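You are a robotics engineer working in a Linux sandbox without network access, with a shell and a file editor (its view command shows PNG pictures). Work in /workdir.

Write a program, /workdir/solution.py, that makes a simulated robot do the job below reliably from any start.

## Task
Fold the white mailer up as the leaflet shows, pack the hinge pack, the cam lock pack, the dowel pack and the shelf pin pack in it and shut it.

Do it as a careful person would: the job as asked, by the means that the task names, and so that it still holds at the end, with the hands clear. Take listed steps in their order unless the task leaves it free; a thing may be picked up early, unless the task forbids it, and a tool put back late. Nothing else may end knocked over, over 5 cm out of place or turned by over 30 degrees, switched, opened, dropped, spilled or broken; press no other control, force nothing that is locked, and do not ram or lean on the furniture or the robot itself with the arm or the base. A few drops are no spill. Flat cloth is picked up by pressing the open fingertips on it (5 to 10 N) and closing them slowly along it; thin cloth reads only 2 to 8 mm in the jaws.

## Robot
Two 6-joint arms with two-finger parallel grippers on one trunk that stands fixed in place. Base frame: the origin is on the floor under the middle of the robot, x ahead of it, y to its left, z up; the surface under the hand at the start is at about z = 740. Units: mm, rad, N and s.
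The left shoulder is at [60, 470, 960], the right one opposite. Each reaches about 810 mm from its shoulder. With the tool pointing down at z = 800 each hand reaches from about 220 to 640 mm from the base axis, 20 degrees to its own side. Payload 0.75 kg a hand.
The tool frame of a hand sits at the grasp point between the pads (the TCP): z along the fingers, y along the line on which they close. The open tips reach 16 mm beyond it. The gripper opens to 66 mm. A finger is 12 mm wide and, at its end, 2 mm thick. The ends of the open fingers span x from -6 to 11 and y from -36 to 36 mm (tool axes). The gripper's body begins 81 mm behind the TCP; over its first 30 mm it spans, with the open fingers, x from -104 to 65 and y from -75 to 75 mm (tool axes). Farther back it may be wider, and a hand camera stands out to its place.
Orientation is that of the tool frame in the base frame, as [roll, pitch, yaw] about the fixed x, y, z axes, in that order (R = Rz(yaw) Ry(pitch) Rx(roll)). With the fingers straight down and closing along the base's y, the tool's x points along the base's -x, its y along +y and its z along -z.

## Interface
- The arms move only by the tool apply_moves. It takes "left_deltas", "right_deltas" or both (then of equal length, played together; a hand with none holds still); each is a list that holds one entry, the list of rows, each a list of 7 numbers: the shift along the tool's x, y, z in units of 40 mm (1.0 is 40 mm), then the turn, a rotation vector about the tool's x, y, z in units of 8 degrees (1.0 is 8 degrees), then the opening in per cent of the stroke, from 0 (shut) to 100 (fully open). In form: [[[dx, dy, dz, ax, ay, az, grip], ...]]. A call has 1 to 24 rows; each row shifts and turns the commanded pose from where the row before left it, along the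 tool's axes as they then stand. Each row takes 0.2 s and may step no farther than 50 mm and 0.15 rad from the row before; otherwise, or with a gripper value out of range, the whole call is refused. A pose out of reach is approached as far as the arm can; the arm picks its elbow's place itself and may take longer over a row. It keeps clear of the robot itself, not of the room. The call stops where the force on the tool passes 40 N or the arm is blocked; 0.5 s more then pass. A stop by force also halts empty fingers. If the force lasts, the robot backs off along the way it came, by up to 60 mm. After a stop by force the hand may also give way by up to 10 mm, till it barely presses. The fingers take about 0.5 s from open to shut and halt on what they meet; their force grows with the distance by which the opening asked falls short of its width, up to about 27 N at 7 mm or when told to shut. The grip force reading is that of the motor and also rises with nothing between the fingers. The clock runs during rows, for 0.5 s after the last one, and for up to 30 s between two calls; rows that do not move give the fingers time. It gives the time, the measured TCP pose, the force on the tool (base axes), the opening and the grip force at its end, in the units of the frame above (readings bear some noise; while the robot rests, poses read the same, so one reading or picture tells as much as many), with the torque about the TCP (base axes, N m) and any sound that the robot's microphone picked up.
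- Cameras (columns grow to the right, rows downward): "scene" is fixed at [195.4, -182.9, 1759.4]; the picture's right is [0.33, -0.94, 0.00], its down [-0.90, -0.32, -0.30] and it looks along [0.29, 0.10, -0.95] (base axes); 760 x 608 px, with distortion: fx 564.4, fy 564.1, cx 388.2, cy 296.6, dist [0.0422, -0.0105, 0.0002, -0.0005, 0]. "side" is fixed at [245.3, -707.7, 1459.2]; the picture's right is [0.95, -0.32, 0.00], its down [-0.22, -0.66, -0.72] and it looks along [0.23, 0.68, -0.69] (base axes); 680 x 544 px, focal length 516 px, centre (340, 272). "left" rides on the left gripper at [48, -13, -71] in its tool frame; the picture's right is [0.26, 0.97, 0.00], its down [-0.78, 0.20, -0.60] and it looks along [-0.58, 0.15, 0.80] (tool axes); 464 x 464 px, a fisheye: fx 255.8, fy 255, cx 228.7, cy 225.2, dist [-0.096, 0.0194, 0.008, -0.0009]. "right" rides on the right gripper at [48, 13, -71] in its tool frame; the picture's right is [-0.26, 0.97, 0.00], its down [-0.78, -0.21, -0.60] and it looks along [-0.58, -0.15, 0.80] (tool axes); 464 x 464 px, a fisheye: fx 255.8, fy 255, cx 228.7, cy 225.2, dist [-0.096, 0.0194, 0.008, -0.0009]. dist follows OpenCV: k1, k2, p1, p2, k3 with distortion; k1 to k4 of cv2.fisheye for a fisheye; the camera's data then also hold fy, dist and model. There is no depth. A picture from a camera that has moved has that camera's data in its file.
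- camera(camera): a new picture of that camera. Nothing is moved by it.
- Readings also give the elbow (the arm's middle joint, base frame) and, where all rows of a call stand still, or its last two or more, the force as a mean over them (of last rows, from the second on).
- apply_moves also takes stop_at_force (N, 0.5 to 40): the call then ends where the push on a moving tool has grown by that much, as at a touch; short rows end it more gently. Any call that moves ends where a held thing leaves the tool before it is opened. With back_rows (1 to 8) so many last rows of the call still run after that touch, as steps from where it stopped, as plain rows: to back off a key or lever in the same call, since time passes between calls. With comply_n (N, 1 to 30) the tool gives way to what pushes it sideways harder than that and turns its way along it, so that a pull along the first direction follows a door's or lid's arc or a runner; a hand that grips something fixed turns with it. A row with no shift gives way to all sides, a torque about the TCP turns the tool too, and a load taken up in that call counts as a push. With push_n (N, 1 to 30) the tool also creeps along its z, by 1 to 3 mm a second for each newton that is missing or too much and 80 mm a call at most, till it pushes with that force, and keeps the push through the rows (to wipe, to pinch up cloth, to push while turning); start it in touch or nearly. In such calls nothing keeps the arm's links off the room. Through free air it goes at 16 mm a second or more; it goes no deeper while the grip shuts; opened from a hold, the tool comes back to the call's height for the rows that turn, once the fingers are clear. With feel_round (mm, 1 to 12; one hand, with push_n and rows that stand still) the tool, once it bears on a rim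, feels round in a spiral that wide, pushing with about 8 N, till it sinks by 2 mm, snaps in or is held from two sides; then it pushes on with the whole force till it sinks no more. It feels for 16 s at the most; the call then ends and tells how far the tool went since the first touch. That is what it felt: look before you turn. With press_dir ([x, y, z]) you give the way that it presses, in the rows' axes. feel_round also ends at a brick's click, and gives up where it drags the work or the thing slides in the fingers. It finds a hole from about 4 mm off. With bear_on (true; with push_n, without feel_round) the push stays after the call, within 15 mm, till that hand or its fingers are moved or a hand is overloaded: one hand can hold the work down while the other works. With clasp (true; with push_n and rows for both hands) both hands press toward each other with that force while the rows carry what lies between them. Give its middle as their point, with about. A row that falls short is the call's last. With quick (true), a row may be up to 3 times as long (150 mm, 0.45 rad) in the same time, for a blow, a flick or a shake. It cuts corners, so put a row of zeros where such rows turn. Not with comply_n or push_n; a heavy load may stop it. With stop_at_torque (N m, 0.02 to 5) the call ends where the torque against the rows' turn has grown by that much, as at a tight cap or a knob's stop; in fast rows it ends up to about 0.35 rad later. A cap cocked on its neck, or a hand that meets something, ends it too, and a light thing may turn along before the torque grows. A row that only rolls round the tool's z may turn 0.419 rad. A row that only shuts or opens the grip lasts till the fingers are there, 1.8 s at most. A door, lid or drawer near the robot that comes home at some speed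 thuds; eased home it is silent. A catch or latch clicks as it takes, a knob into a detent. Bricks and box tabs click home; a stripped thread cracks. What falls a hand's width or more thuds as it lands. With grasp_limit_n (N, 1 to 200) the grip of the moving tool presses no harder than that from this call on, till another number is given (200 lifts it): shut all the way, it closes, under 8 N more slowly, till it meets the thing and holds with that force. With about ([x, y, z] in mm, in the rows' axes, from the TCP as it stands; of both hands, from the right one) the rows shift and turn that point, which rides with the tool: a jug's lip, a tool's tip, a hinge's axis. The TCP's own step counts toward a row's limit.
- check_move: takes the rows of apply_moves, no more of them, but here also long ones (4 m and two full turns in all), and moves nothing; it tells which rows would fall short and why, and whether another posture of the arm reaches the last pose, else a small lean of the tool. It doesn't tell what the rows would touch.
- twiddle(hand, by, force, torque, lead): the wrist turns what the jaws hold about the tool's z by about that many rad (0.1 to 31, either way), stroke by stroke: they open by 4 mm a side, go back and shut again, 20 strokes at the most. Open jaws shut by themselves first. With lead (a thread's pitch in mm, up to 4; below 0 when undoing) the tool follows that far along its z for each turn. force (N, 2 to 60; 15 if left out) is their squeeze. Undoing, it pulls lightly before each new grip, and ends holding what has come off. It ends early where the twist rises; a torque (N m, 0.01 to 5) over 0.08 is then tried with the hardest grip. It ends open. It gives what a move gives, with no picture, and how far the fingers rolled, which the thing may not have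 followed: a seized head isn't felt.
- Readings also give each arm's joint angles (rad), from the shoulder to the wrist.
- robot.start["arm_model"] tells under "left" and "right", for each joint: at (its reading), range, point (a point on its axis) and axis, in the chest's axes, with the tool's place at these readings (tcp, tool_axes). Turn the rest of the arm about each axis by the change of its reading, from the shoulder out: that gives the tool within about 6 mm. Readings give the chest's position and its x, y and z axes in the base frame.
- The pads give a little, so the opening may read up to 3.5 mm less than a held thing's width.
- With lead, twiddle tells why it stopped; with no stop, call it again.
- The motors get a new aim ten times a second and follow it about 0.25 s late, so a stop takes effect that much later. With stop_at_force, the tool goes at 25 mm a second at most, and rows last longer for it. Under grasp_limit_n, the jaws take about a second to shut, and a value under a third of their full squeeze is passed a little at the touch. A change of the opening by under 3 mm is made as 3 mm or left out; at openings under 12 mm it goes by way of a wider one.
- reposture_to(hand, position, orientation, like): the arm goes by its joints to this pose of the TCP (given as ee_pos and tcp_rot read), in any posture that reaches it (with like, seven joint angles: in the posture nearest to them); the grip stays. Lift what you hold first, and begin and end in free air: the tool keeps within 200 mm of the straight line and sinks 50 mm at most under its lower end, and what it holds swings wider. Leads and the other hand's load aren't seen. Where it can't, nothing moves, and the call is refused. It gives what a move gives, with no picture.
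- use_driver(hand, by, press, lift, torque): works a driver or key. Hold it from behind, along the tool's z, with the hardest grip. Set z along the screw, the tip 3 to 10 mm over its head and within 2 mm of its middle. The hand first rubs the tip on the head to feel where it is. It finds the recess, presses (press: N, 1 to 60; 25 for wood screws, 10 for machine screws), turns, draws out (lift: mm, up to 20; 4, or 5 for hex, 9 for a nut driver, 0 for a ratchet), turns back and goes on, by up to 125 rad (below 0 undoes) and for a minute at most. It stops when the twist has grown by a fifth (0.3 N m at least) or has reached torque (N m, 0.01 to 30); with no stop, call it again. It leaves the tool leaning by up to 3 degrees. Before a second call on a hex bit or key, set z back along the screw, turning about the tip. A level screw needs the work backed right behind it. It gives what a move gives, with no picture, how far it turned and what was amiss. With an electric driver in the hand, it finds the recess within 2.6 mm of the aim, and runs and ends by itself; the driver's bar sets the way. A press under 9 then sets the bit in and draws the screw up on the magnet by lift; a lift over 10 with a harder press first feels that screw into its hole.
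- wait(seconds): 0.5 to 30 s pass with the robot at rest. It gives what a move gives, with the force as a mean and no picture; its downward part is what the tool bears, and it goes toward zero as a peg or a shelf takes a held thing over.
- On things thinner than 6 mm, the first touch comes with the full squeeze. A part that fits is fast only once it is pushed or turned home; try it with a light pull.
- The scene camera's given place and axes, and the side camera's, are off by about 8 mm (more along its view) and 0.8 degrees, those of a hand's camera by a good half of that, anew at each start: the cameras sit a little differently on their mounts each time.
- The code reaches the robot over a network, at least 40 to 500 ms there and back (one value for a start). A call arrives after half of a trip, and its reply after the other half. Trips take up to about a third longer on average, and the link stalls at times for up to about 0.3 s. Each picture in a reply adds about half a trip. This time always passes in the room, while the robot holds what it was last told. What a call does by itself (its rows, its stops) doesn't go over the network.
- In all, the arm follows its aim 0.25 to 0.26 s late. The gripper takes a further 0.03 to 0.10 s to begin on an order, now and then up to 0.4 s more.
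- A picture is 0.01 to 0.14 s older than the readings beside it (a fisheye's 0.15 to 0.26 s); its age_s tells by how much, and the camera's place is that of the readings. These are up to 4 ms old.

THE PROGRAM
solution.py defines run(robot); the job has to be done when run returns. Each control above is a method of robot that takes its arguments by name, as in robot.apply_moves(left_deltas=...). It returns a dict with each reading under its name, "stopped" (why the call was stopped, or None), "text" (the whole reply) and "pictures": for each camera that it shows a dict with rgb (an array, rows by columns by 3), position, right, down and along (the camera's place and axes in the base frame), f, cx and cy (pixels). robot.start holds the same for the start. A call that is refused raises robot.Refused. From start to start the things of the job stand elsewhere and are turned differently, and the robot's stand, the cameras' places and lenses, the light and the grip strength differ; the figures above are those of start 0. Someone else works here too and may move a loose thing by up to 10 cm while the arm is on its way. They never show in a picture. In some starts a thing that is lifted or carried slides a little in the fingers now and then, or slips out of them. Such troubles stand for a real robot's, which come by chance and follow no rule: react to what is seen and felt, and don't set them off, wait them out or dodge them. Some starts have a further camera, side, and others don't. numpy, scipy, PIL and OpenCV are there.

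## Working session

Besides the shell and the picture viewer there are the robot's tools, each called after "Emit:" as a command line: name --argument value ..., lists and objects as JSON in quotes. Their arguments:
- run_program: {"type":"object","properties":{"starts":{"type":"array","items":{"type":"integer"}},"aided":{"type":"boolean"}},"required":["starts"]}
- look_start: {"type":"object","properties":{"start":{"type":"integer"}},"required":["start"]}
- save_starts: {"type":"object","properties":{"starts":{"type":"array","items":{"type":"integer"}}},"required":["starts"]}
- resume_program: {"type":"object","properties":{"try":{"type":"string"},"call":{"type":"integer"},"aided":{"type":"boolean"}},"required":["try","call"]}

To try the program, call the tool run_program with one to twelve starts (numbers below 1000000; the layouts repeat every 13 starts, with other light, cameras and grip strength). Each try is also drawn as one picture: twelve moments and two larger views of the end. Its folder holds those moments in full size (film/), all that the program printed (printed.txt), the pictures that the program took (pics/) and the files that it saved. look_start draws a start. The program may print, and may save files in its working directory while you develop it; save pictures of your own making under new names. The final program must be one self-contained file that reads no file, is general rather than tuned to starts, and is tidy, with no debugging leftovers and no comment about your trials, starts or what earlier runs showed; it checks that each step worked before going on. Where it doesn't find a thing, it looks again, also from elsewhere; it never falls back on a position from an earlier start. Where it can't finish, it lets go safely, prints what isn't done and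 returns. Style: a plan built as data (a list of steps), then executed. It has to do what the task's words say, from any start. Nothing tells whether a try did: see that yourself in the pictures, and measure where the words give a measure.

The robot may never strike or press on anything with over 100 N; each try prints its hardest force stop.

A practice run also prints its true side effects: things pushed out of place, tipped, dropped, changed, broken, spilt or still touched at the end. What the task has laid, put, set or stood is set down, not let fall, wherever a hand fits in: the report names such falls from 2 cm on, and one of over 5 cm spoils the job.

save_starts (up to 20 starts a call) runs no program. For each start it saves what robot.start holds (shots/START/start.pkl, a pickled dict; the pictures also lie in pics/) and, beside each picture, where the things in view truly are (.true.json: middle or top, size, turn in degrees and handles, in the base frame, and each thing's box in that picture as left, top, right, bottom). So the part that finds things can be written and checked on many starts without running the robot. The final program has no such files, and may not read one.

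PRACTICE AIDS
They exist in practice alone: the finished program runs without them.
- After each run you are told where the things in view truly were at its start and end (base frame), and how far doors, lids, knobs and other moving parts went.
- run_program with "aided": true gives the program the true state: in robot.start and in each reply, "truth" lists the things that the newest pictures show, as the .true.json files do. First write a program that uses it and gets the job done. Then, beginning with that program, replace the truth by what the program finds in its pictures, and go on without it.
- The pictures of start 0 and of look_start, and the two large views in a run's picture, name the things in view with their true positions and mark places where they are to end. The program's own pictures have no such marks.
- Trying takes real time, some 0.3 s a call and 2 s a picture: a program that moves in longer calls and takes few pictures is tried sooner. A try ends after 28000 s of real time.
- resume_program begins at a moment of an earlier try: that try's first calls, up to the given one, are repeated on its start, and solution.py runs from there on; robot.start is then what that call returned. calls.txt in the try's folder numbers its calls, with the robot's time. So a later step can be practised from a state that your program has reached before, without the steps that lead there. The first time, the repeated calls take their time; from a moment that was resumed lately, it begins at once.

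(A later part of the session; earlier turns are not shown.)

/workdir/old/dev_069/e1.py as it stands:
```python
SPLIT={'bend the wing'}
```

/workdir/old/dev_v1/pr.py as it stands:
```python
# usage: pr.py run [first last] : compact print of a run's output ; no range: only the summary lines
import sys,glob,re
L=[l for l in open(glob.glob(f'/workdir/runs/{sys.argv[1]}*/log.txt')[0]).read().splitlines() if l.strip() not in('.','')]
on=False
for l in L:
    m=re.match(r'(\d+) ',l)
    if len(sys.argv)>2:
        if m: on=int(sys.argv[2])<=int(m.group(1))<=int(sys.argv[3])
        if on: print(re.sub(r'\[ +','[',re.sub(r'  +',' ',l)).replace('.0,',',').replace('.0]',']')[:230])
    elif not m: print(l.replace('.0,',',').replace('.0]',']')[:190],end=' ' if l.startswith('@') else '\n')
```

```bash
cd /workdir; cat dev/carry.py dev/lid.py
```

```text
# ---------------------------------------------------------------- handling the packs
PACK_LEAN, PACK_BITE, CLEARLY_SEEN = 20.0, 7.0, 0.55
HAND_CORNERS = np.array([(-104, 0, -96), (65, 0, -76), (30, 77, -97), (30, -77, -97), (-30, 77, -97), (-30, -77, -97)])


def hand_for(pack):
    return 'left' if pack.y > 0 else 'right'


def corners_of(name, pack):
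    length, width, _ = PACKS[name][0]
    return np.array([(u * length / 2, v * width / 2, 0) for u in (-1, 0, 1) for v in (-1, 1)]) @ rz(pack.yaw).T + (pack.x, pack.y, 0)


def in_tray(job, name, pack, margin=0.0):
    """A pack in the blank's coordinates, if it lies between the tray's walls."""
    p, R = job.mailer.frame()
    x, y, _ = (np.array([pack.x, pack.y, 0]) - p) @ R
    pack = pack._replace(x=x, y=y, yaw=pack.yaw - job.mailer.yaw)
    inside = np.all(np.abs(corners_of(name, pack)[:, :2]) < np.array([90, 57]) + margin)
    return pack if inside and 'right inner' in job.locked else None


def search_packs(job, *names):
    """Looks for packs on the table, from ever new places, till each has been seen clearly."""
    found = {}
    for view in job.body.look_round():
        for name in names:
            pack = find_pack(view, name)
            if pack and not in_tray(job, name, pack, 25.0) and (name not in found or pack.score > found[name].score):
                found[name] = pack
        if all(name in found and found[name].score > CLEARLY_SEEN for name in names):
            break
    for name in names:
        job.packs[name] = found.get(name)


def pack_grip(name, pack, yaw, lean):
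    """The open jaws round a pack, with the hand camera toward one of its ends and the wrist leaning to the other.
    At the longest stretch they take it by its near end."""
    ahead = rz(yaw) @ OUT
    point = np.array([pack.x, pack.y, TABLE + pack.level + PACK_BITE]) + (18.0 if lean < -40 else 0.0) * ahead
    return Way(point, aimed(-leaning(lean, -ahead), ahead), min(PACKS[name][0][1] + 20, 66.0), 10.0)


def ease_of(arm, way):
    """How much room (about rad) a grip and the way down to it leave to the joints' stops and the robot's platform."""
    corners = way.p + HAND_CORNERS @ way.R.T
    platform = np.min(np.maximum(corners[:, 0] - 181, corners[:, 2] - 839)) / 100
    return min(arm.room(way.p, way.R), arm.room(way.p + 70 * UP, way.R), platform, 0.3)


def choose_grip(job, name, leans):
    """The first lean at which a pack is within easy reach, and the better of its two ends."""
    pack = job.packs[name]
    arm = job.body.arms[hand_for(pack)]
    for lean in leans:
        ease, yaw = max((ease_of(arm, pack_grip(name, pack, yaw, lean)), yaw) for yaw in (pack.yaw, pack.yaw + np.pi))
        if ease > 0.05:
            return yaw, lean
    return None


def holds(job, hand, name):
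    return -5 < job.body.opening(hand) - PACKS[name][0][1] < 3


def take_pack(job, name, leans):
    """Looks at a pack from just above, grips and lifts it. Gives the hand, and the pack's place and the lean of that grip."""
    for _ in range(4):
        pack = job.packs[name]
        choice = pack and choose_grip(job, name, leans)
        if not choice:
            break
        hand, (yaw, lean) = hand_for(pack), choice
        above = lifted(pack_grip(name, pack, yaw, lean), 55, 15)
        job.go('over the pack', **{hand: job.travel(hand, above) + [above] * 2})
        seen = find_pack(job.body.look(hand), name)
        if seen is None or seen.score < 0.5:
            search_packs(job, name)
            continue
        turn = (seen.yaw - yaw + np.pi / 2) % np.pi - np.pi / 2
        job.packs[name] = seen = seen._replace(yaw=yaw + turn)
        if np.hypot(seen.x - pack.x, seen.y - pack.y) < 15 and abs(turn) < 0.25:
            around = pack_grip(name, seen, seen.yaw, lean)
            shut = around._replace(grip=0.0)
            job.go('grip', **{hand: [lifted(around, 30, 10), around, around] + [shut] * 4 + [lifted(shut, 12, 6)]})
            if holds(job, hand, name):
                return hand, seen, lean
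            job.go('off the pack', **{hand: [around, around, above]})
    raise Mishap('the %s could not be picked up' % name)


def carry_pack(job, hand, name, origin, ways, goal):
    """Carries the held pack along the way points and sets it down. Where the way is blocked, it is put back."""
    ways = [way._replace(grip=0.0) for way in ways]

    def set_down(way):
        shut = way._replace(grip=0.0)
        job.go('set down', **{hand: [lifted(shut, 8, 10), lifted(shut, 0, 3)] + [shut._replace(push=-3 * UP)] * 2})
        job.go('let go', **{hand: [way._replace(grip=PACKS[name][0][1] + 9)] * 3})

    try:
        job.go('carry', carrying=True, **{hand: ways})
    except Mishap:
        if holds(job, hand, name):
            nearest = np.argmin([np.linalg.norm(way.p - job.here(hand).p) for way in ways])
            job.go('carry back', carrying=True, **{hand: ways[nearest::-1]})
            set_down(origin)
        raise
    if not holds(job, hand, name):
        raise Mishap('the %s slipped out of the fingers' % name)
    set_down(goal)


def in_the_way(name, pack):
    """Whether a pack lies where the blank or the hands pass low over the table."""
    x, y, _ = np.abs(corners_of(name, pack).T)
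    return bool(np.any((x < 635) & (y < 292) | (np.abs(x - 335) < 50) & (y < 378)))


def free_spot(job, hand, name, lean):
    """The nearest place that is out of the way and where the held pack is easy to take again."""
    pack, arm = job.packs[name], job.body.arms[hand]
    others = [other for key, other in job.packs.items() if key != name and other]
    spots = [Pack(x, -y * SIDE[hand], pack.yaw + turn) for x in range(280, 581, 20) for y in range(320, 481, 20)
             for turn in np.radians(np.arange(-90, 91, 30))]
    for spot in sorted(spots, key=lambda s: np.hypot(s.x - pack.x, s.y - pack.y) + 30 * abs(s.yaw - pack.yaw)):
        if (not any(in_the_way(name, spot._replace(x=spot.x + dx, y=spot.y + 10 * SIDE[hand])) for dx in (-8, 8))
                and all(np.hypot(spot.x - other.x, spot.y - other.y) > 105 for other in others)
                and ease_of(arm, pack_grip(name, spot, spot.yaw, lean)) > 0.15
                and max(ease_of(arm, pack_grip(name, spot, spot.yaw + turn, PACK_LEAN)) for turn in (0, np.pi)) > 0.25):
            return spot
    return pack


def set_aside(job, name):
    """Moves a pack to a better place on the table."""
    hand, pack, lean = take_pack(job, name, [5, PACK_LEAN, -15, 35, -30, -45])
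    job.packs[name] = spot = free_spot(job, hand, name, lean)
    origin, goal = (pack_grip(name, place, place.yaw, lean) for place in (pack, spot))
    carry_pack(job, hand, name, origin, [lifted(origin, 32, 10), lifted(goal, 32, 20)], goal)
    job.go('off the pack', **{hand: [lifted(job.here(hand), 55, 15)]})


def lies_aside(job, name):
    return bool(job.packs[name] and not in_the_way(name, job.packs[name]) and choose_grip(job, name, [PACK_LEAN]))


def make_room(job):
    for name in PACKS:
        if job.packs[name] and not lies_aside(job, name):
            set_aside(job, name)


def spot_in_tray(job, place):
    """place: on the floor at this x of the blank, or on the pack of this name."""
    if place in PACKS:
        return Pack(job.stowed[place].x, 3.0, 0.0, job.stowed[place].level + PACKS[place][0][2])
    return Pack(place, 3.0, 0.0, CARD)


def stow_pack(job, name, place):
    if job.packs[name] and not choose_grip(job, name, [PACK_LEAN]):
        set_aside(job, name)
    hand, pack, lean = take_pack(job, name, [PACK_LEAN])
    side, origin = job.side(hand), pack_grip(name, pack, pack.yaw, lean)
    spot = spot_in_tray(job, place)
    x = spot.x * SIDE[hand]

    def way(x, y, z, pace):
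        return side.way((x, y, z), leaning(lean, -BACK), BACK, None, pace=pace)

    into = [way(200, -22, 92, 15), way(x, -22, 92, 20), way(x, -8, 68, 10)]
    goal = way(x, spot.y, spot.level + PACK_BITE, 10)
    carry_pack(job, hand, name, origin, [lifted(origin, 47, 12), way(330, -22, 54, 25), way(230, -22, 54, 25), *into, lifted(goal, 12, 10)], goal)
    job.go('out of the tray', **{hand: into[:0:-1] + job.away(hand, goal)})


def views_of_tray(job, spot):
    """Pictures of the tray: from round about, then from just above a spot in it."""
    yield from job.observe()
    for hand in HANDS:
        beside, above = (job.side(hand).way((x, -25, 100), leaning(PACK_LEAN, -BACK), BACK, 50.0, pace=25)
                         for x in (200, spot.x * SIDE[hand]))
        job.go('over the tray', **{hand: job.toward(hand, beside) + [above] * 3})
        view = job.body.look(hand)
        job.go('away', **{hand: job.away(hand, beside)})
        yield view

# ---------------------------------------------------------------- shutting the lid
def bend_wing(job, hand):
    """Pushes a wing of the lid so far round that it springs back to square."""
    side = job.side(hand)

    def behind(angle, force, pace=9.0):
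        lid = job.fold('lid') + force * 3.6 * np.cos(np.radians(angle * 0.9))
        reach = np.interp(angle, (100, 150), (37, 42))
        point, normal = on_panel('right wing', {**job.mailer.folds, 'lid': lid, 'right wing': angle}, 87.5 + reach, 115.3 + 66)
        turn = np.interp(angle, (-26, 10, 160), (8, -26, -34))
        return side.way(point, leaning(70, heading(turn)), -BACK, pace=pace, press=normal, force=force)

    first, upto = job.fold(hand + ' wing') - 26, 159 + 4 * job.attempt
    hold_front(job, OTHER[hand])
    job.go('behind the wing', **{hand: job.toward(hand, backed(behind(first, 0), 70, 40)) + [behind(first, 0, 20)]})
    job.go('bend the wing', **{hand: [behind(a, 3.0) for a in (0, 25, 50, 75, 100, 120, 140, upto) if a > first]})
    job.dwell(6)
    job.go('ease off', **{hand: [behind(a, 0, 14) for a in (140, 115, 90, 70)] + [backed(behind(70, 0), 70), job.ready(hand)]})
    off_front(job, OTHER[hand])


def bend_flap(job, hand):
    """Pinches the tuck flap by its corner and turns it over."""
    side, first = job.side(hand), job.fold('flap')

    def pinch(angle, grip=0.0, pace=10.0):
        folds = {**job.mailer.folds, 'flap': angle}
        along = Mailer(0, 0, 0, folds).along(BACK, 'flap')
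        return side.way(on_panel('flap', folds, 54, 225.5 + 17, 0.0)[0], 0.47 * along + 0.88 * OUT, along, grip, pace=pace)

    hold_front(job, OTHER[hand])
    job.go('pinch the flap', **{hand: job.toward(hand, backed(pinch(first, 40), 100, 30)) + [pinch(first, 40, 15)] * 2 + [pinch(first)] * 3})
    job.go('bend the flap', **{hand: [pinch(a, pace=20) for a in (20, 40, 60, 80, 94 + 4 * job.attempt) if a > first]})
    job.dwell(4)
    job.go('ease off', **{hand: [pinch(a, pace=30) for a in (75, 52)] + [pinch(52, 24)] * 3})
    job.go('off the flap', **{hand: [backed(pinch(52, 24), 70, 15)] + job.away(hand, pinch(52))})
    off_front(job, OTHER[hand])


def pin_wall(job, hand):
    """Feels for the top of a side wall, from the outside in, and bears down on it."""
    side = job.side(hand)

    def on_top(x, z, force=0.0, pace=5.0):
        return side.way((x, -15, z), leaning(44, OUT), -BACK, pace=pace, press=-UP, force=force)

    job.go('beside the wall', **{hand: job.toward(hand, backed(on_top(95, 76), 60, 40)) + [on_top(95, 76, pace=15)]})
    for x in (94.5, 91.0):
        job.follow('pin the wall', hand, [on_top(x, 70), on_top(x, 66), on_top(x, 61.5, 4), on_top(x, 61.5, 14)])
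        if side.place_of(job.body.arms[hand].tip())[2] > 55:
            return
        job.go('off the wall', **{hand: [on_top(108, 50), on_top(108, 76)]})
    raise Mishap('the top of the side wall was missed')


def tuck_lid(job, hand, x=-28.0):
    """The jaws go over the lid's front crease: one finger steers the tuck flap in while the other brings the lid down."""
    side = job.side(hand)

    def jaws(point, finger, lean, grip, push):
        wrist = leaning(lean, -BACK) + 0.3 * OUT
        way = side.way(point, wrist, np.cross(wrist, leaning(90 + lean, -BACK)), grip, finger, 7.0)
        return way._replace(push=side.axes @ (0.0, *push))

    def on_flap(lid, flap, push=(0.0, 0.0)):
        lean = lid - np.degrees(np.arccos((29 * np.sin(np.radians(flap)) + 2) / 42))
        return jaws(on_panel('flap', {'back': 90, 'lid': lid, 'flap': flap}, x, 225.5 + 29)[0], -BACK, max(lean, 0), 42.0, push)

    def on_lid(lid, lean, grip, force):
        point, normal = on_panel('lid', {'back': 90, 'lid': lid}, x, 225.5 - 40)
        return jaws(point, BACK, lean, grip, force * normal[1:])

    pin_wall(job, OTHER[hand])
    first = on_flap(job.fold('lid'), job.fold('flap'))
    over = lifted(first, 22, 30)
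    job.go('over the flap', **{hand: job.toward(hand, over._replace(p=over.p + side.axes @ (190, -20, 0))) + [over, lifted(first, 6, 10)]})
    job.follow('steer the flap in', hand, [on_flap(*pose) for pose in (
        (10, 68), (18, 77, (0, -1)), (27, 86, (0, -2)), (36, 95, (0, -2)), (44, 104, (2, -3)), (50, 112, (3, -3)), (55, 117, (3, -3)),
        (60, 118, (3, -3)), (65, 116, (3, -3)), (69, 112, (2, -3))) if pose[0] > job.fold('lid')])
    job.follow('bring the lid down', hand, [on_lid(70, 20, 54, 5), on_lid(71, 16, 66, 6), on_lid(76, 10, 66, 7), on_lid(80, 6, 66, 8)])
    job.go('off the lid', **{hand: [lifted(job.here(hand), 6, 4), lifted(job.here(hand), 75, 12), job.ready(hand)]})
    job.let_go(OTHER[hand])


def press_lid(job, hand):
    side, lid = job.side(hand), job.fold('lid')

    def on_lid(angle, force):
        point = on_panel('lid', {'back': 90, 'lid': angle}, 20, 225.5 - 16)[0]
        return side.way(point, leaning(12, OUT), -BACK, pace=6, press=-UP, force=force)

    job.go('over the lid', **{hand: job.toward(hand, lifted(on_lid(lid, 0), 40)) + [lifted(on_lid(lid, 0), 6, 12)]})
    job.follow('press the lid home', hand, [on_lid(angle, force + job.attempt) for angle, force in ((82, 2), (87, 3), (90, 4), (90.5, 4))])
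    job.dwell(8)
    job.go('off the lid', **{hand: [lifted(job.here(hand), 4, 4), lifted(job.here(hand), 60, 20), job.ready(hand)]})
    job.dwell(10)
```

```bash
cd /workdir; cat dev/pr.py; cat dev/devrt.py; cat dev/e1.py; python3 dev/pr.py '073_start39' @14 60 | cut -c1-220
```

```text
# usage: pr.py run [first last] : compact print of a run's log ; no range: only the summary lines ; 'run' may be a glob ; -b brief ; -l only lid folds
import sys,glob,re
brief='-b' in sys.argv; lid='-l' in sys.argv; sys.argv=[a for a in sys.argv if a not in('-b','-l')]
for f in sorted(glob.glob(f'/workdir/runs/{sys.argv[1]}/log.txt')+glob.glob(f'/workdir/runs/{sys.argv[1]}_*/log.txt')):
    print('==',f.split('/')[-2]); on=False; L=open(f).read().splitlines()
    for i,l in enumerate(L):
        m=re.match(r'(\d+) ',l)
        if lid: l=re.sub(r' (back|front|lbe|rbe|lfe|rfe|li|ri|lo|ro|lt|rt)=(8[5-9]|9[0-4])\b','',l)
        if len(sys.argv)>2:
            if sys.argv[2][0]=='@':
                if l.startswith(sys.argv[2]+' '): on=i
                elif on and i<=on+int(sys.argv[3]): print(re.sub(r'\[ +','[',re.sub(r'  +',' ',l)).replace('-0 ','0 ').replace('-0]','0]')[:200])
                continue
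            if m: on=int(sys.argv[2])<=int(m.group(1))<=int(sys.argv[3])
            if on: print(re.sub(r'\[ +','[',re.sub(r'  +',' ',l)).replace('-0 ','0 ').replace('-0]','0]')[:230])
        elif not m:
            k=re.sub(r'(lfe|rfe|lbe|rbe|lt|rt|li|ri)=\S+','',l)
            if brief and i<len(L)-1 and (l.startswith('@') and 'attempts 1' in l and 'TILT' not in l or 'heard: click' in l or 'held thing' in l and '[' in l or l.startswith('  see') and '!' not in k and 'TILT' not in l and float(l.split()[2][1:])>0.42): continue
            print(re.sub(r'  +',' ',l)[:200])

# development runtime (not part of the final program)
import pickle, base64, time, zlib, traceback
np.set_printoptions(suppress=True,precision=1,linewidth=200)
say=print; LOGF=[None]; SPY=[None]; FINE=[0]; LAST=['']
def print(*a):
    if LOGF[0] is None: LOGF[0]=open('log.txt','w')
    LAST[0]=' '.join(map(str,a)); LOGF[0].write(LAST[0]+'\n'); LOGF[0].flush()
NAMES={'front wall':'front','back wall':'back','lid':'lid','tuck flap':'flap',**{h+a:h+b for h in HANDS for a,b in ((' front ear',' front ear'),(' back ear',' back ear'),(' outer wall',' outer'),(' wall top',' top'),(' inner wall',' inner'),(' lid wing',' wing'))}}
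def short(k): return k if k in('lid','flap','front','back') else ''.join(w[0] for w in k.split())
class Spy:
    def __init__(s,robot,n=0): s.r=robot; s.n=n; s.start=robot.start; s.Refused=robot.Refused; s.truth={}; s.all={}; s.job=None; s.tag=''; s.time=0
    def __getattr__(s,k):
        f=getattr(s.r,k)
        def g(**a):
            r=f(**a); s.n+=1; s.time=r.get('time',s.time)
            if r.get('truth') is not None: s.truth={t['name'].replace('white mailer ',''):t for t in r['truth']}; s.all.update(s.truth)
            if k=='camera' and s.job is not None:
                c=a['camera']; b=s.job.body; pic=dict(r['pictures'][c]); pic['rgb']=cv2.imencode('.png',pic['rgb'])[1]
                pickle.dump(dict(n=s.n,tag=s.tag,cam=c,pic=pic,truth=s.truth,pose=b.arms[c].camera(b.arms[c].reading) if c in HANDS else b.fixed[c],mailer=flat(s.job.mailer),
                    tips={h:tuple(b.arms[h].tip()) for h in HANDS},open={h:b.reply[h+'_opening'] for h in HANDS}),open('pics.pkl','ab'))
            elif k!='camera' and k!='check_move':
                extra=[l for l in r['text'].splitlines() if not re.match(r"^(time|(left|right)_(ee_pos|tcp_rot|ft_force|mean force|torque|opening|grip_force|joint angles|elbow)|(left|right) joints allow a turn about the tool's z of|chest position|chest axes|stops so far): [-0-9.,\[\] e]*$",l)]
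                extra=[l for l in extra if not l.startswith('stops so far')]
                if extra: print('   [%d]'%s.n,extra)
            return r
        return g
def flat(o):
    if isinstance(o,Way): return ('@Way',[flat(v) for v in o])
    if isinstance(o,Pack): return ('@Pack',list(o))
    if isinstance(o,dict): return {k:flat(v) for k,v in o.items()}
    if isinstance(o,list): return [flat(v) for v in o]
    if type(o).__name__ in('Body','Arm','Mailer','Job'): return ('@'+type(o).__name__,flat(o.__dict__))
    return o
def unflat(o):
    if isinstance(o,tuple) and len(o)==2 and isinstance(o[0],str) and o[0][0]=='@':
        C=globals()[o[0][1:]]
        if C in (Way,Pack): return C(*[unflat(v) for v in o[1]])
        x=C.__new__(C); x.__dict__.update(unflat(o[1])); return x
    if isinstance(o,dict): return {k:unflat(v) for k,v in o.items()}
    if isinstance(o,list): return [unflat(v) for v in o]
    return o
def ckpt(job,number):
    b=job.body; r,rep=b.robot,b.reply; b.robot=None; b.reply={k:v for k,v in rep.items() if k not in('pictures','truth')}
    open('ck_%s.pkl'%number,'wb').write(zlib.compress(pickle.dumps(dict(n=SPY[0].n,job=flat(job),done=number)))); b.robot,b.reply=r,rep
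def tr(T=None):
    T=SPY[0].truth if T is None else T; m=T.get('white mailer')
    return (('M[%d %d %d] %d t%s '%(*m['centre'],m['yaw'],m['tilt'])) if m else '')+' '.join(('%s=%.1f' if FINE[0] else '%s=%.0f')%(short(NAMES[k]),t['now']) for k,t in sorted(T.items()) if k in NAMES and (abs(t['now'])>1.6))
def rep(job,tag,hands):
    b=job.body; p,R=job.mailer.frame(); s=''
    for h in hands:
        a=b.arms[h]; t=a.tip().p
        s+=' | %s %s e%s F%s o%.0f'%(h[0],(R.T@(t-p)+[0,0,CARD/2]).round(),(R.T@(t-a.tip(a.aim).p)).round(),(R.T@np.array(b.reply[h+'_ft_force'])).round(),b.reply[h+'_opening'])
    print('%d %s%s  %s'%(SPY[0].n,tag,re.sub(r'\.(?=[\] ])','',s),tr()))
def look(job,*cams): return [job.body.look(c) for c in cams if c in HANDS or c in job.body.fixed]
PEEK={}
_go=Job.go
SPLIT=set()
def go(job,doing,**moves):
    hs=[h for h in HANDS if h in moves]
    if doing in SPLIT and len(hs)==1 and len(moves[hs[0]])>1:
        for w in moves[hs[0]]: go(job,doing,**{**moves,hs[0]:[w]})
        return
    try: _go(job,doing,**moves)
    finally:
        if doing!='look': rep(job,doing,[h for h in HANDS if h in moves])
    if doing in PEEK: SPY[0].tag=doing; look(job,*PEEK[doing])
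Job.go=go
_follow=follow_mailer
def follow_mailer(views,before,hopes,*a):
    t=time.process_time(); M,c=_follow(views,before,hopes,*a); T=SPY[0].all; m=T.get('white mailer'); s=''
    if m: s='off(%.0f %.0f %.1f)'%(M.x-m['centre'][0],M.y-m['centre'][1],np.degrees(M.yaw)-m['yaw'])+(' TILT%d'%m['tilt'] if m['tilt'] else '')
    tf={NAMES[k]:t['now'] for k,t in T.items() if k in NAMES}
    s+=' '+' '.join('%s=%.0f%s'%(short(k),f,'' if k not in tf else '/%.0f%s'%(tf[k],'!' if abs(f-tf[k])>7 else '')) for k,f in M.folds.items() if k in hopes or abs(f-tf.get(k,f))>7)
    print('  see %d c%.2f M(%.0f %.0f %.0f) %s'%(SPY[0].n,c,M.x,M.y,np.degrees(M.yaw),s)); return M,c
_observe=Job.observe
def observe(job,hopes=None):
    SPY[0].all={}; SPY[0].tag='see'; r=_observe(job,hopes); SPY[0].tag=''; return r
Job.observe=observe
def begin(robot):
    if RESUME:
        c=pickle.loads(zlib.decompress(base64.b64decode(RESUME))); spy=Spy(robot,c['n']); job=unflat(c['job']); job.body.robot=spy; relock(job); first=c['done']+1
    else:
        spy=Spy(robot); job=Job(spy); first=0
    spy.job=job; SPY[0]=spy; return job,first
def relock(job):
    if not hasattr(job,'locked'):
        job.locked=set()
        for h in HANDS:
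            if job.fold(h+' inner')>80:
                sq={**dict.fromkeys([h+p for p in (' outer',' top',' inner',' front ear',' back ear')],90.),'front':90.,'back':90.}; job.locked.update(sq); job.mailer=job.mailer.folded(sq)
def packs_text(job):
    T=SPY[0].all; s=''
    for n,p in job.packs.items():
        if n in job.stowed: p=job.stowed[n]; s+=' %s:IN(%.0f %.0f %.0f l%.0f s%.2f)'%(n[0],p.x,p.y,np.degrees(p.yaw),p.level,p.score)
        elif p: s+=' %s:(%.0f %.0f %.0f s%.2f)'%(n[0],p.x,p.y,np.degrees(p.yaw),p.score)
        if n in T: s+='T%s%s'%(np.array(T[n]['centre'],int),' TILT' if T[n].get('tilt') else '')
    return s
def run(robot):
    job,first=begin(robot)
    try:
        for number,step in list(enumerate(PLAN))[first:LAST_STEP+1]:
            carry_out(job,step); ckpt(job,number)
            print('@%d %s: call %d, %d s, attempts %d%s'%(number,step.what,SPY[0].n,SPY[0].time,job.attempt+1,packs_text(job) if 'pack' in step.what or 'room' in step.what else ''))
        after(job)
    except (Mishap,Unfinished) as e:
        print('UNFINISHED at',number,step.what,e)
    except Exception: print(" | ".join(l.strip() for l in traceback.format_exc().splitlines() if not set(l)<=set(" ~^"))[-420:])
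    say(LAST[0][:200])
def after(job): pass
LAST_STEP=99
LAST_STEP=9; ATTEMPTS=3
_latch=latch_side
def latch_side(job,hand):
    if job.attempt==0:
        side=job.side(hand)
        def astride(z, grip, width, force=0.0, lean=0.0):
            return side.way((100.5 - width / 2, -8, z), leaning(lean, OUT) - 0.2 * BACK, BACK, grip, pace=5)._replace(push=-force * UP)
        job.go('down the inner wall', **{hand: [astride(46, 42, 42, 5, 8), astride(30, 42, 42, 4, 2), astride(18, 42, 42, 2)] + [astride(13, 42, 42)] * 2})
        raise Mishap('test')
    SPLIT.clear()
    _latch(job,hand)
SPLIT={'roll'}
PEEK={'behind the side flap':('scene','side')}
== 073_start39
404 pinch the front wall | l [-32 -57 38] e[3 -1 1] F[-4 -2 1] o2 M[358 -2 742] -86 t0 back=89 front=91 lbe=90 lfe=90 li=95 lw=102 lo=90 lt=84 lid=4 rfe=90
405 bear down | l [-32 -57 38] e[3 -1 0] F[8 3 18] o2 M[358 -2 741] -86 t0 back=89 front=91 lbe=90 lfe=90 li=95 lw=102 lo=90 lt=84 lid=4 rfe=90
407 pinch the flap | r [56 52 188] e[2 2 1] F[4 -5 1] o2 M[358 -1 741] -86 t0 front=91 lbe=90 lfe=90 li=95 lw=102 lo=90 lt=84 lid=2
409 bend the flap | r [55 34 170] e[1 0 2] F[5 -4 4] o2 M[358 -1 741] -86 t0 front=91 lbe=90 lfe=90 li=95 lo=90 lt=84 lid=5 rt=91 flap=92
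411 ease off | r [54 37 180] e[0 0 0] F[0 -1 -4] o24 M[358 0 741] -86 t0 front=91 lbe=90 lfe=90 li=95 lw=102 lo=90 lt=84 lid=4 flap=52
412 off the flap | r [252 -29 152] e[2 1 2] F[-1 3 0] o24 M[358 0 741] -86 t0 back=89 front=91 lbe=90 lfe=90 li=95 lw=102 lo=90 lt=84 lid=4 rfe=90
414 off the front wall | l [-251 -34 152] e[-1 -4 2] F[2 3 0] o32 M[358 0 741] -86 t0 lbe=90 lfe=90 li=95 lw=102 lo=90 lt=84 rfe=90 ro=90 rt=91
 see 418 c0.50 M(359 1 -85) off(1 1 0.6) lid=4 flap=56
@15 fold the tuck flap: call 418, 1137 s, attempts 1
420 pinch the front wall | l [-33 -57 38] e[2 -2 1] F[-7 -3 1] o2 M[358 -1 742] -85 t0 back=89 front=91 lbe=90 lfe=90 li=95 lw=102 lo=90 lt=84 lid=4 rfe=90
421 bear down | l [-33 -57 37] e[2 -1 0] F[7 2 20] o2 M[358 -1 741] -85 t0 back=89 front=91 lbe=90 lfe=90 li=95 lw=102 lo=90 lt=84 lid=4 rfe=90
422 behind the wing | r [121 74 129] e[3 -1 2] F[2 -5 2] o0 M[358 -1 741] -85 t0 back=89 front=91 lbe=90 lfe=90 li=95 lw=102 lo=90 lt=84 rt=91
424 bend the wing | r [55 47 130] e[5 4 3] F[4 -4 2] o0 M[357 0 741] -85 t0 front=91 lfe=90 li=95 lo=90 lt=84 lid=-3 rbe=90 rw=156 rt=91 flap=52
426 ease off | r [251 -27 150] e[1 3 0] F[0 1 -3] o0 M[357 0 741] -85 t0 back=89 front=91 lbe=90 lfe=90 li=95 lw=102 lo=90 lt=84 rfe=90
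428 off the front wall | l [-252 -34 152] e[-2 -4 2] F[2 3 0] o32 M[357 0 741] -85 t0 lfe=90 li=95 lw=102 lo=90 lt=84 rfe=90 ri=89 rw=93 ro=90 rt=90
 see 432 c0.51 M(359 1 -85) off(2 1 -0.4) lid=2 rw=95/93
@16 fold the right wing: call 432, 1188 s, attempts 1
433 beside the wall | l [-95 -16 77] e[0 -1 -1] F[-4 -3 2] o0 M[357 0 741] -85 t0 back=89 front=91 lbe=90 lfe=90 li=95 lw=102 lo=90 lt=84 flap=52
434 pin the wall | l [-94 -15 71] e[0 0 0] F[-4 -2 2] o0 M[357 0 741] -85 t0 back=89 front=91 lbe=90 lfe=90 li=95 lw=102 lo=90 lt=84 flap=52
435 pin the wall | l [-95 -15 66] e[-1 0 -1] F[-3 -2 3] o0 M[357 0 741] -85 t0 back=89 front=91 lbe=90 lfe=90 li=95 lw=102 lo=90 lt=84 flap=52
436 pin the wall | l [-96 -16 62] e[-2 -1 -1] F[2 3 5] o0 M[357 0 741] -85 t0 back=89 front=91 lbe=90 lfe=90 li=95 lw=102 lo=90 lt=84 flap=52
437 pin the wall | l [-97 -16 61] e[-2 -1 -2] F[4 4 15] o0 M[357 0 742] -85 t0 back=89 front=91 lbe=90 lfe=90 li=95 lw=102 lo=90 lt=84 flap=52
438 over the flap | r [-27 51 203] e[1 -1 9] F[7 -4 -2] o42 M[357 0 742] -85 t0 back=89 front=91 lbe=90 lfe=90 li=95 lw=102 lo=90 lt=84 flap=52
439 steer the flap in | r [-26 34 180] e[2 4 4] F[-8 8 3] o42 M[357 0 741] -85 t0 back=90 front=91 lbe=90 lfe=90 li=95 lw=102 lo=90 lt=84 lid=9 flap=65
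440 steer the flap in | r [-26 16 165] e[2 2 1] F[-6 5 4] o42 M[357 0 741] -85 t0 front=91 lbe=90 lfe=90 li=95 lw=102 lo=90 lt=84 lid=16 rw=93 flap=80
441 steer the flap in | r [-26 -2 145] e[2 -2 -3] F[-4 4 4] o42 M[357 0 741] -85 t0 front=91 lbe=90 lfe=90 li=95 lw=102 lo=90 lt=84 lid=28 rw=93 flap=90
442 steer the flap in | r [-29 -14 129] e[-1 -4 -2] F[-4 2 3] o42 M[357 1 741] -85 t0 front=91 lbe=90 lfe=90 li=95 lw=102 lo=90 lt=84 lid=36 rw=93 flap=94
443 steer the flap in | r [-30 -14 117] e[-2 2 1] F[-1 -2 6] o43 M[357 1 741] -85 t0 front=91 lbe=90 lfe=90 li=95 lw=102 lo=90 lt=84 lid=42 rw=93 flap=109
444 steer the flap in | r [-29 -16 107] e[-1 1 2] F[-4 -1 4] o43 M[357 1 741] -85 t0 front=91 lbe=90 lfe=90 li=95 lw=102 lo=90 lt=84 lid=47 rw=93 flap=114
445 steer the flap in | r [-28 -18 100] e[0 1 3] F[-5 0 7] o43 M[357 1 741] -85 t0 back=90 front=91 lbe=90 lfe=90 li=95 lw=102 lo=90 lt=84 lid=52 flap=116
446 steer the flap in | r [-29 -21 91] e[-1 0 1] F[-2 -2 8] o43 M[357 1 741] -85 t0 back=89 front=91 lbe=90 lfe=90 li=95 lw=102 lo=90 lt=84 lid=59 flap=116
447 steer the flap in | r [-29 -24 80] e[-1 0 -4] F[-5 0 5] o43 M[357 1 741] -85 t0 back=89 front=91 lbe=90 lfe=90 li=95 lw=102 lo=90 lt=84 lid=69 flap=116
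 [448] ['stopped in row 6 (right hand): the held thing left the tool; the commanded pose is now the measured one']
449 steer the flap in | r [-28 -28 76] e[0 0 -2] F[-5 0 4] o39 M[357 1 741] -85 t0 back=90 front=91 lbe=90 lfe=90 li=95 lw=102 lo=90 lt=84 lid=71 flap=116
450 bring the lid down | r [-25 -36 71] e[3 -2 -5] F[2 1 4] o55 M[357 1 741] -85 t0 back=91 front=90 lbe=90 lfe=90 li=95 lw=102 lo=90 lt=84 lid=73 flap=102
451 bring the lid down | r [-25 -47 67] e[3 -6 -8] F[5 -1 2] o66 M[357 1 741] -85 t0 back=91 front=90 lbe=90 lfe=90 li=95 lw=102 lo=90 lt=84 lid=78 flap=99
452 bring the lid down | r [-27 -49 68] e[1 -5 -5] F[4 -3 4] o66 M[357 1 741] -85 t0 back=91 front=90 lbe=90 lfe=90 li=95 lw=102 lo=90 lt=84 lid=80 flap=98
453 bring the lid down | r [-28 -50 67] e[0 -4 -3] F[6 -4 2] o66 M[357 1 741] -85 t0 back=91 front=90 lbe=90 lfe=90 li=95 lw=102 lo=90 lt=84 lid=82 flap=97
454 off the lid | r [251 -30 149] e[1 0 -1] F[-2 4 -1] o66 M[357 1 741] -85 t0 back=91 front=90 lbe=90 lfe=90 li=95 lw=102 lo=90 lt=84 lid=82 flap=96
455 let go | l [-252 -32 150] e[-2 -2 0] F[2 4 -1] o0 M[357 1 741] -85 t0 lfe=90 li=95 lw=102 lo=90 lt=84 rfe=90 ri=89 rw=93 ro=90 rt=90
 see 459 c0.52 M(358 2 -85) off(1 1 -0.2) lid=84 flap=90
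@17 tuck the lid in: call 461, 1239 s, attempts 1
462 over the lid | r [19 -36 80] e[-1 1 2] F[-1 0 2] o0 M[357 1 741] -85 t0 back=91 front=90 lid=82 rbe=90 rfe=90 ri=89 rw=93 ro=90 rt=90 flap=96
463 press the lid home | r [20 -37 74] e[0 -1 -1] F[-1 -1 2] o0 M[357 1 741] -85 t0 back=91 front=90 lid=82 rbe=90 rfe=90 ri=89 rw=93 ro=90 rt=90 flap=96
464 press the lid home | r [20 -37 68] e[0 1 1] F[-1 1 4] o0 M[357 1 741] -85 t0 back=91 front=90 lid=85 rbe=90 rfe=90 ri=89 rw=93 ro=90 rt=90 flap=94
465 press the lid home | r [22 -38 61] e[2 -1 -1] F[1 0 3] o0 M[357 0 741] -85 t0 back=91 front=89 lid=90 rbe=90 rfe=90 ri=89 rw=93 ro=90 rt=90 flap=90
466 press the lid home | r [21 -38 60] e[1 0 -1] F[1 -1 2] o0 M[357 0 741] -85 t0 back=91 front=89 lid=90 rbe=90 rfe=90 ri=89 rw=93 ro=90 rt=90 flap=90
468 off the lid | r [250 -28 150] e[0 2 0] F[-1 4 0] o0 M[357 0 741] -85 t0 lfe=90 li=95 lw=102 lo=90 lt=84 rfe=90 ri=89 rw=93 ro=90 rt=90
 see 473 c0.53 M(357 1 -85) off(0 1 0.0) lid=91 flap=75
@18 press the lid shut: call 473, 1270 s, attempts 1
```

```bash
cd /workdir; python3 dev/pr.py '073_start39' @13 62 | sed -E 's/ (lbe|lfe|rbe|rfe|lo|ro|rt|ri|back|front)=[0-9]+//g' | cut -c1-200
```

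```text
== 073_start39
344 pinch the front wall | r [33 -55 39] e[-2 1 2] F[0 -1 1] o2 M[364 -4 742] -90 t0 lid=8
345 bear down | r [33 -55 39] e[-2 1 2] F[0 0 17] o2 M[364 -4 741] -90 t0 lid=8
346 behind the wing | l [-118 70 127] e[0 0 -1] F[-2 -5 2] o0 M[364 -4 741] -90 t0 lt=82
349 bend the wing | l [-71 65 130] e[-21 26 3] F[-13 -3 4] o0 M[372 -14 742] -96 t0 lw=53 lt=84 lid=16
351 ease off | l [-251 -30 154] e[-1 0 4] F[0 4 -1] o0 M[353 -2 741] -84 t0 lid=9
353 off the front wall | r [249 -28 151] e[-1 2 1] F[-2 4 -1] o32 M[356 -3 741] -86 t0 li=95 lw=29 lt=84
 see 357 c0.55 M(358 -2 -86) off(2 1 -0.2) lid=11 lw=33/29
359 pinch the front wall | r [34 -55 39] e[-1 0 2] F[3 -3 2] o2 M[357 -2 741] -86 t0 lid=8
360 bear down | r [33 -56 39] e[-2 0 2] F[-1 0 17] o2 M[357 -2 741] -86 t0 lid=8
361 behind the wing | l [-126 46 125] e[-1 0 0] F[-4 -3 3] o0 M[357 -2 741] -86 t0 lw=29 lt=84
363 bend the wing | l [-46 39 130] e[3 1 5] F[-3 -3 2] o0 M[357 -2 741] -86 t0 lw=26 lt=84 lid=6
366 ease off | l [-253 -31 152] e[-3 -1 2] F[2 4 -1] o0 M[357 -2 741] -86 t0 lid=6
368 off the front wall | r [250 -29 151] e[0 1 1] F[-2 5 -1] o32 M[357 -2 741] -86 t0 li=95 lw=25 lt=84
 see 372 c0.53 M(359 -1 -86) off(2 1 -0.2) lid=7 lw=28/25
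374 pinch the front wall | r [34 -56 40] e[-1 -1 2] F[5 -4 2] o2 M[357 -2 741] -86 t0 lid=6
375 bear down | r [34 -56 40] e[-1 -1 2] F[1 -1 16] o2 M[357 -2 741] -86 t0 lid=6
376 behind the wing | l [-126 54 125] e[-1 1 -1] F[-3 -3 2] o0 M[357 -2 741] -86 t0 lw=25 lt=84
378 bend the wing | l [-49 48 129] e[-1 3 3] F[-4 -4 2] o0 M[357 -2 741] -86 t0 lw=22 lt=84 lid=4
381 ease off | l [-253 -31 151] e[-3 -1 1] F[1 3 -1] o0 M[357 -2 741] -86 t0 lid=6
383 off the front wall | r [250 -29 151] e[0 1 1] F[-2 4 -1] o32 M[357 -2 741] -86 t0 li=95 lw=22 lt=84
 see 387 c0.57 M(359 -1 -86) off(2 1 -0.0) lid=6 lw=24/22
389 pinch the front wall | r [35 -55 39] e[0 1 2] F[5 -3 0] o2 M[358 -2 742] -86 t0 lid=6
390 bear down | r [35 -55 38] e[0 0 1] F[-1 0 16] o2 M[359 -2 741] -86 t0 lid=6
391 behind the wing | l [-125 58 127] e[-1 0 1] F[-3 -4 2] o0 M[359 -2 741] -86 t0 lw=22 lt=84
393 bend the wing | l [-47 52 127] e[0 2 0] F[-3 -6 3] o0 M[359 -2 741] -86 t0 lw=172 lt=84
396 ease off | l [-253 -32 151] e[-3 -2 1] F[1 4 0] o0 M[359 -2 741] -86 t0 li=95 lid=3
398 off the front wall | r [251 -28 152] e[1 2 2] F[-1 4 -1] o32 M[359 -2 741] -86 t0 li=95 lw=102 lt=84
 see 402 c0.55 M(361 -2 -86) off(2 0 0.3) lid=3 lw=102/102
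@14 fold the left wing: call 402, 1080 s, attempts 4
404 pinch the front wall | l [-32 -57 38] e[3 -1 1] F[-4 -2 1] o2 M[358 -2 742] -86 t0 li=95 lw=102 lt=84 lid=4
405 bear down | l [-32 -57 38] e[3 -1 0] F[8 3 18] o2 M[358 -2 741] -86 t0 li=95 lw=102 lt=84 lid=4
407 pinch the flap | r [56 52 188] e[2 2 1] F[4 -5 1] o2 M[358 -1 741] -86 t0 li=95 lw=102 lt=84 lid=2
409 bend the flap | r [55 34 170] e[1 0 2] F[5 -4 4] o2 M[358 -1 741] -86 t0 li=95 lt=84 lid=5 flap=92
411 ease off | r [54 37 180] e[0 0 0] F[0 -1 -4] o24 M[358 0 741] -86 t0 li=95 lw=102 lt=84 lid=4 flap=52
412 off the flap | r [252 -29 152] e[2 1 2] F[-1 3 0] o24 M[358 0 741] -86 t0 li=95 lw=102 lt=84 lid=4
414 off the front wall | l [-251 -34 152] e[-1 -4 2] F[2 3 0] o32 M[358 0 741] -86 t0 li=95 lw=102 lt=84
 see 418 c0.50 M(359 1 -85) off(1 1 0.6) lid=4 flap=56
@15 fold the tuck flap: call 418, 1137 s, attempts 1
420 pinch the front wall | l [-33 -57 38] e[2 -2 1] F[-7 -3 1] o2 M[358 -1 742] -85 t0 li=95 lw=102 lt=84 lid=4
421 bear down | l [-33 -57 37] e[2 -1 0] F[7 2 20] o2 M[358 -1 741] -85 t0 li=95 lw=102 lt=84 lid=4
422 behind the wing | r [121 74 129] e[3 -1 2] F[2 -5 2] o0 M[358 -1 741] -85 t0 li=95 lw=102 lt=84
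424 bend the wing | r [55 47 130] e[5 4 3] F[4 -4 2] o0 M[357 0 741] -85 t0 li=95 lt=84 lid=-3 rw=156 flap=52
426 ease off | r [251 -27 150] e[1 3 0] F[0 1 -3] o0 M[357 0 741] -85 t0 li=95 lw=102 lt=84
428 off the front wall | l [-252 -34 152] e[-2 -4 2] F[2 3 0] o32 M[357 0 741] -85 t0 li=95 lw=102 lt=84 rw=93
 see 432 c0.51 M(359 1 -85) off(2 1 -0.4) lid=2 rw=95/93
@16 fold the right wing: call 432, 1188 s, attempts 1
433 beside the wall | l [-95 -16 77] e[0 -1 -1] F[-4 -3 2] o0 M[357 0 741] -85 t0 li=95 lw=102 lt=84 flap=52
434 pin the wall | l [-94 -15 71] e[0 0 0] F[-4 -2 2] o0 M[357 0 741] -85 t0 li=95 lw=102 lt=84 flap=52
435 pin the wall | l [-95 -15 66] e[-1 0 -1] F[-3 -2 3] o0 M[357 0 741] -85 t0 li=95 lw=102 lt=84 flap=52
436 pin the wall | l [-96 -16 62] e[-2 -1 -1] F[2 3 5] o0 M[357 0 741] -85 t0 li=95 lw=102 lt=84 flap=52
437 pin the wall | l [-97 -16 61] e[-2 -1 -2] F[4 4 15] o0 M[357 0 742] -85 t0 li=95 lw=102 lt=84 flap=52
438 over the flap | r [-27 51 203] e[1 -1 9] F[7 -4 -2] o42 M[357 0 742] -85 t0 li=95 lw=102 lt=84 flap=52
439 steer the flap in | r [-26 34 180] e[2 4 4] F[-8 8 3] o42 M[357 0 741] -85 t0 li=95 lw=102 lt=84 lid=9 flap=65
440 steer the flap in | r [-26 16 165] e[2 2 1] F[-6 5 4] o42 M[357 0 741] -85 t0 li=95 lw=102 lt=84 lid=16 rw=93 flap=80
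441 steer the flap in | r [-26 -2 145] e[2 -2 -3] F[-4 4 4] o42 M[357 0 741] -85 t0 li=95 lw=102 lt=84 lid=28 rw=93 flap=90
442 steer the flap in | r [-29 -14 129] e[-1 -4 -2] F[-4 2 3] o42 M[357 1 741] -85 t0 li=95 lw=102 lt=84 lid=36 rw=93 flap=94
443 steer the flap in | r [-30 -14 117] e[-2 2 1] F[-1 -2 6] o43 M[357 1 741] -85 t0 li=95 lw=102 lt=84 lid=42 rw=93 flap=109
444 steer the flap in | r [-29 -16 107] e[-1 1 2] F[-4 -1 4] o43 M[357 1 741] -85 t0 li=95 lw=102 lt=84 lid=47 rw=93 flap=114
445 steer the flap in | r [-28 -18 100] e[0 1 3] F[-5 0 7] o43 M[357 1 741] -85 t0 li=95 lw=102 lt=84 lid=52 flap=116
446 steer the flap in | r [-29 -21 91] e[-1 0 1] F[-2 -2 8] o43 M[357 1 741] -85 t0 li=95 lw=102 lt=84 lid=59 flap=116
447 steer the flap in | r [-29 -24 80] e[-1 0 -4] F[-5 0 5] o43 M[357 1 741] -85 t0 li=95 lw=102 lt=84 lid=69 flap=116
 [448] ['stopped in row 6 (right hand): the held thing left the tool; the commanded pose is now the measured one']
```

```bash
cd /workdir; python3 dev/pr.py '073_start33' 84 100 | cut -c1-250;  python3 dev/pr.py '073_start38' 80 96 | cut -c1-250
```

```text
== 073_start33
84 close on the ear | l [-116 -80 1] e[-1 -1 -1] F[-4 -3 20] o62 M[351 -5 742] -103 t0 
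85 tilt | l [-110 -79 17] e[1 0 -3] F[-5 -2 22] o59 M[351 -5 742] -103 t0 lfe=39
86 off the ear | l [-117 -78 62] e[1 1 -1] F[3 3 -2] o66 M[352 -6 742] -104 t0 lfe=15
 see 90 c0.58 M(351 -7 -103) off(-1 -1 0.7) lfe=15/15
91 hold | r [106 -19 2] e[2 1 -1] F[1 0 16] o0 M[352 -6 741] -104 t0 
 [92] ['stopped in row 18 (left hand): the force on the tool passed its limit at 40 N (the readings are from after the stop); the commanded pose is now the measured one']
92 under the ear | l [-103 -93 25] e[0 0 0] F[2 2 0] o60 M[352 -6 742] -104 t0 lfe=19
Trouble while trying to raise the front wall: under the ear: stopped in row 18 (left hand): the force on the tool passed its limit at 40 N (the readings are from after the stop); the commanded pose is now the measured one.
93 let go | l [-103 -93 28] e[1 0 3] F[3 0 2] o65 M[352 -6 741] -104 t0 lfe=18
94 let go | r [102 -19 8] e[-4 1 5] F[-1 -1 4] o24 M[350 -12 742] -103 t0 lfe=17
95 draw back | l [-124 -91 37] e[-4 0 0] F[2 3 -4] o66 M[350 -12 742] -103 t0 lfe=17
96 draw back | l [-180 -82 76] e[-4 1 -2] F[1 4 -4] o66 M[350 -12 742] -103 t0 lfe=17
97 draw back | l [-256 -27 151] e[-6 3 1] F[-1 0 -2] o66 M[350 -12 742] -103 t0 
98 draw back | l [-255 -28 153] e[-5 2 3] F[-1 4 -2] o66 M[350 -12 742] -103 t0 
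100 draw back | r [115 -21 18] e[1 -1 -3] F[-3 2 -4] o24 M[349 -14 742] -103 t0 
== 073_start38
84 hold | r [104 -19 2] e[0 1 -1] F[-3 1 14] o0 M[346 -18 741] -104 t0 
85 under the ear | l [-62 -103 26] e[-3 2 -2] F[-3 -3 2] o60 M[346 -19 748] -104 t4 lfe=27 rbe=4 rfe=4 ro=4
86 hold | r [-37 -31 3] e[3 1 -2] F[-2 -1 22] o0 M[348 -21 741] -101 t0 front=18 lfe=40
 [87] ['stopped in row 13 (right hand): the force on the tool passed its limit at 40 N (the readings are from after the stop); the commanded pose is now the measured one']
87 lift the front wall | l [-65 -61 71] e[0 0 0] F[-1 2 -1] o60 M[366 -37 742] -109 t0 front=65 lfe=23
Trouble while trying to raise the front wall: lift the front wall: stopped in row 13 (right hand): the force on the tool passed its limit at 40 N (the readings are from after the stop); the commanded pose is now the measured one.
88 let go | l [-64 -61 70] e[1 -1 0] F[1 2 -1] o66 M[365 -38 741] -110 t0 front=62 lfe=23
89 let go | r [-40 -22 9] e[-2 1 4] F[0 0 3] o24 M[365 -41 741] -110 t0 front=59 lfe=22
90 draw back | l [-80 -61 81] e[1 -3 -1] F[3 5 -4] o66 M[365 -41 741] -110 t0 front=46 lfe=20
91 draw back | l [-138 -52 120] e[0 -2 -2] F[1 5 -3] o66 M[365 -41 741] -110 t0 front=46 lfe=20
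92 draw back | l [-251 -30 149] e[-1 0 -1] F[-1 0 -3] o66 M[365 -41 741] -110 t0 front=46 lfe=20
93 draw back | l [-250 -32 151] e[0 -2 1] F[0 5 -1] o66 M[365 -41 741] -110 t0 front=46 lfe=20
95 draw back | r [-26 -24 16] e[3 -5 -7] F[-5 3 -4] o24 M[363 -43 742] -110 t0 front=46 lfe=20
96 draw back | r [4 -8 77] e[1 -4 -6] F[-5 3 -2] o24 M[363 -43 742] -110 t0 front=46 lfe=20
```

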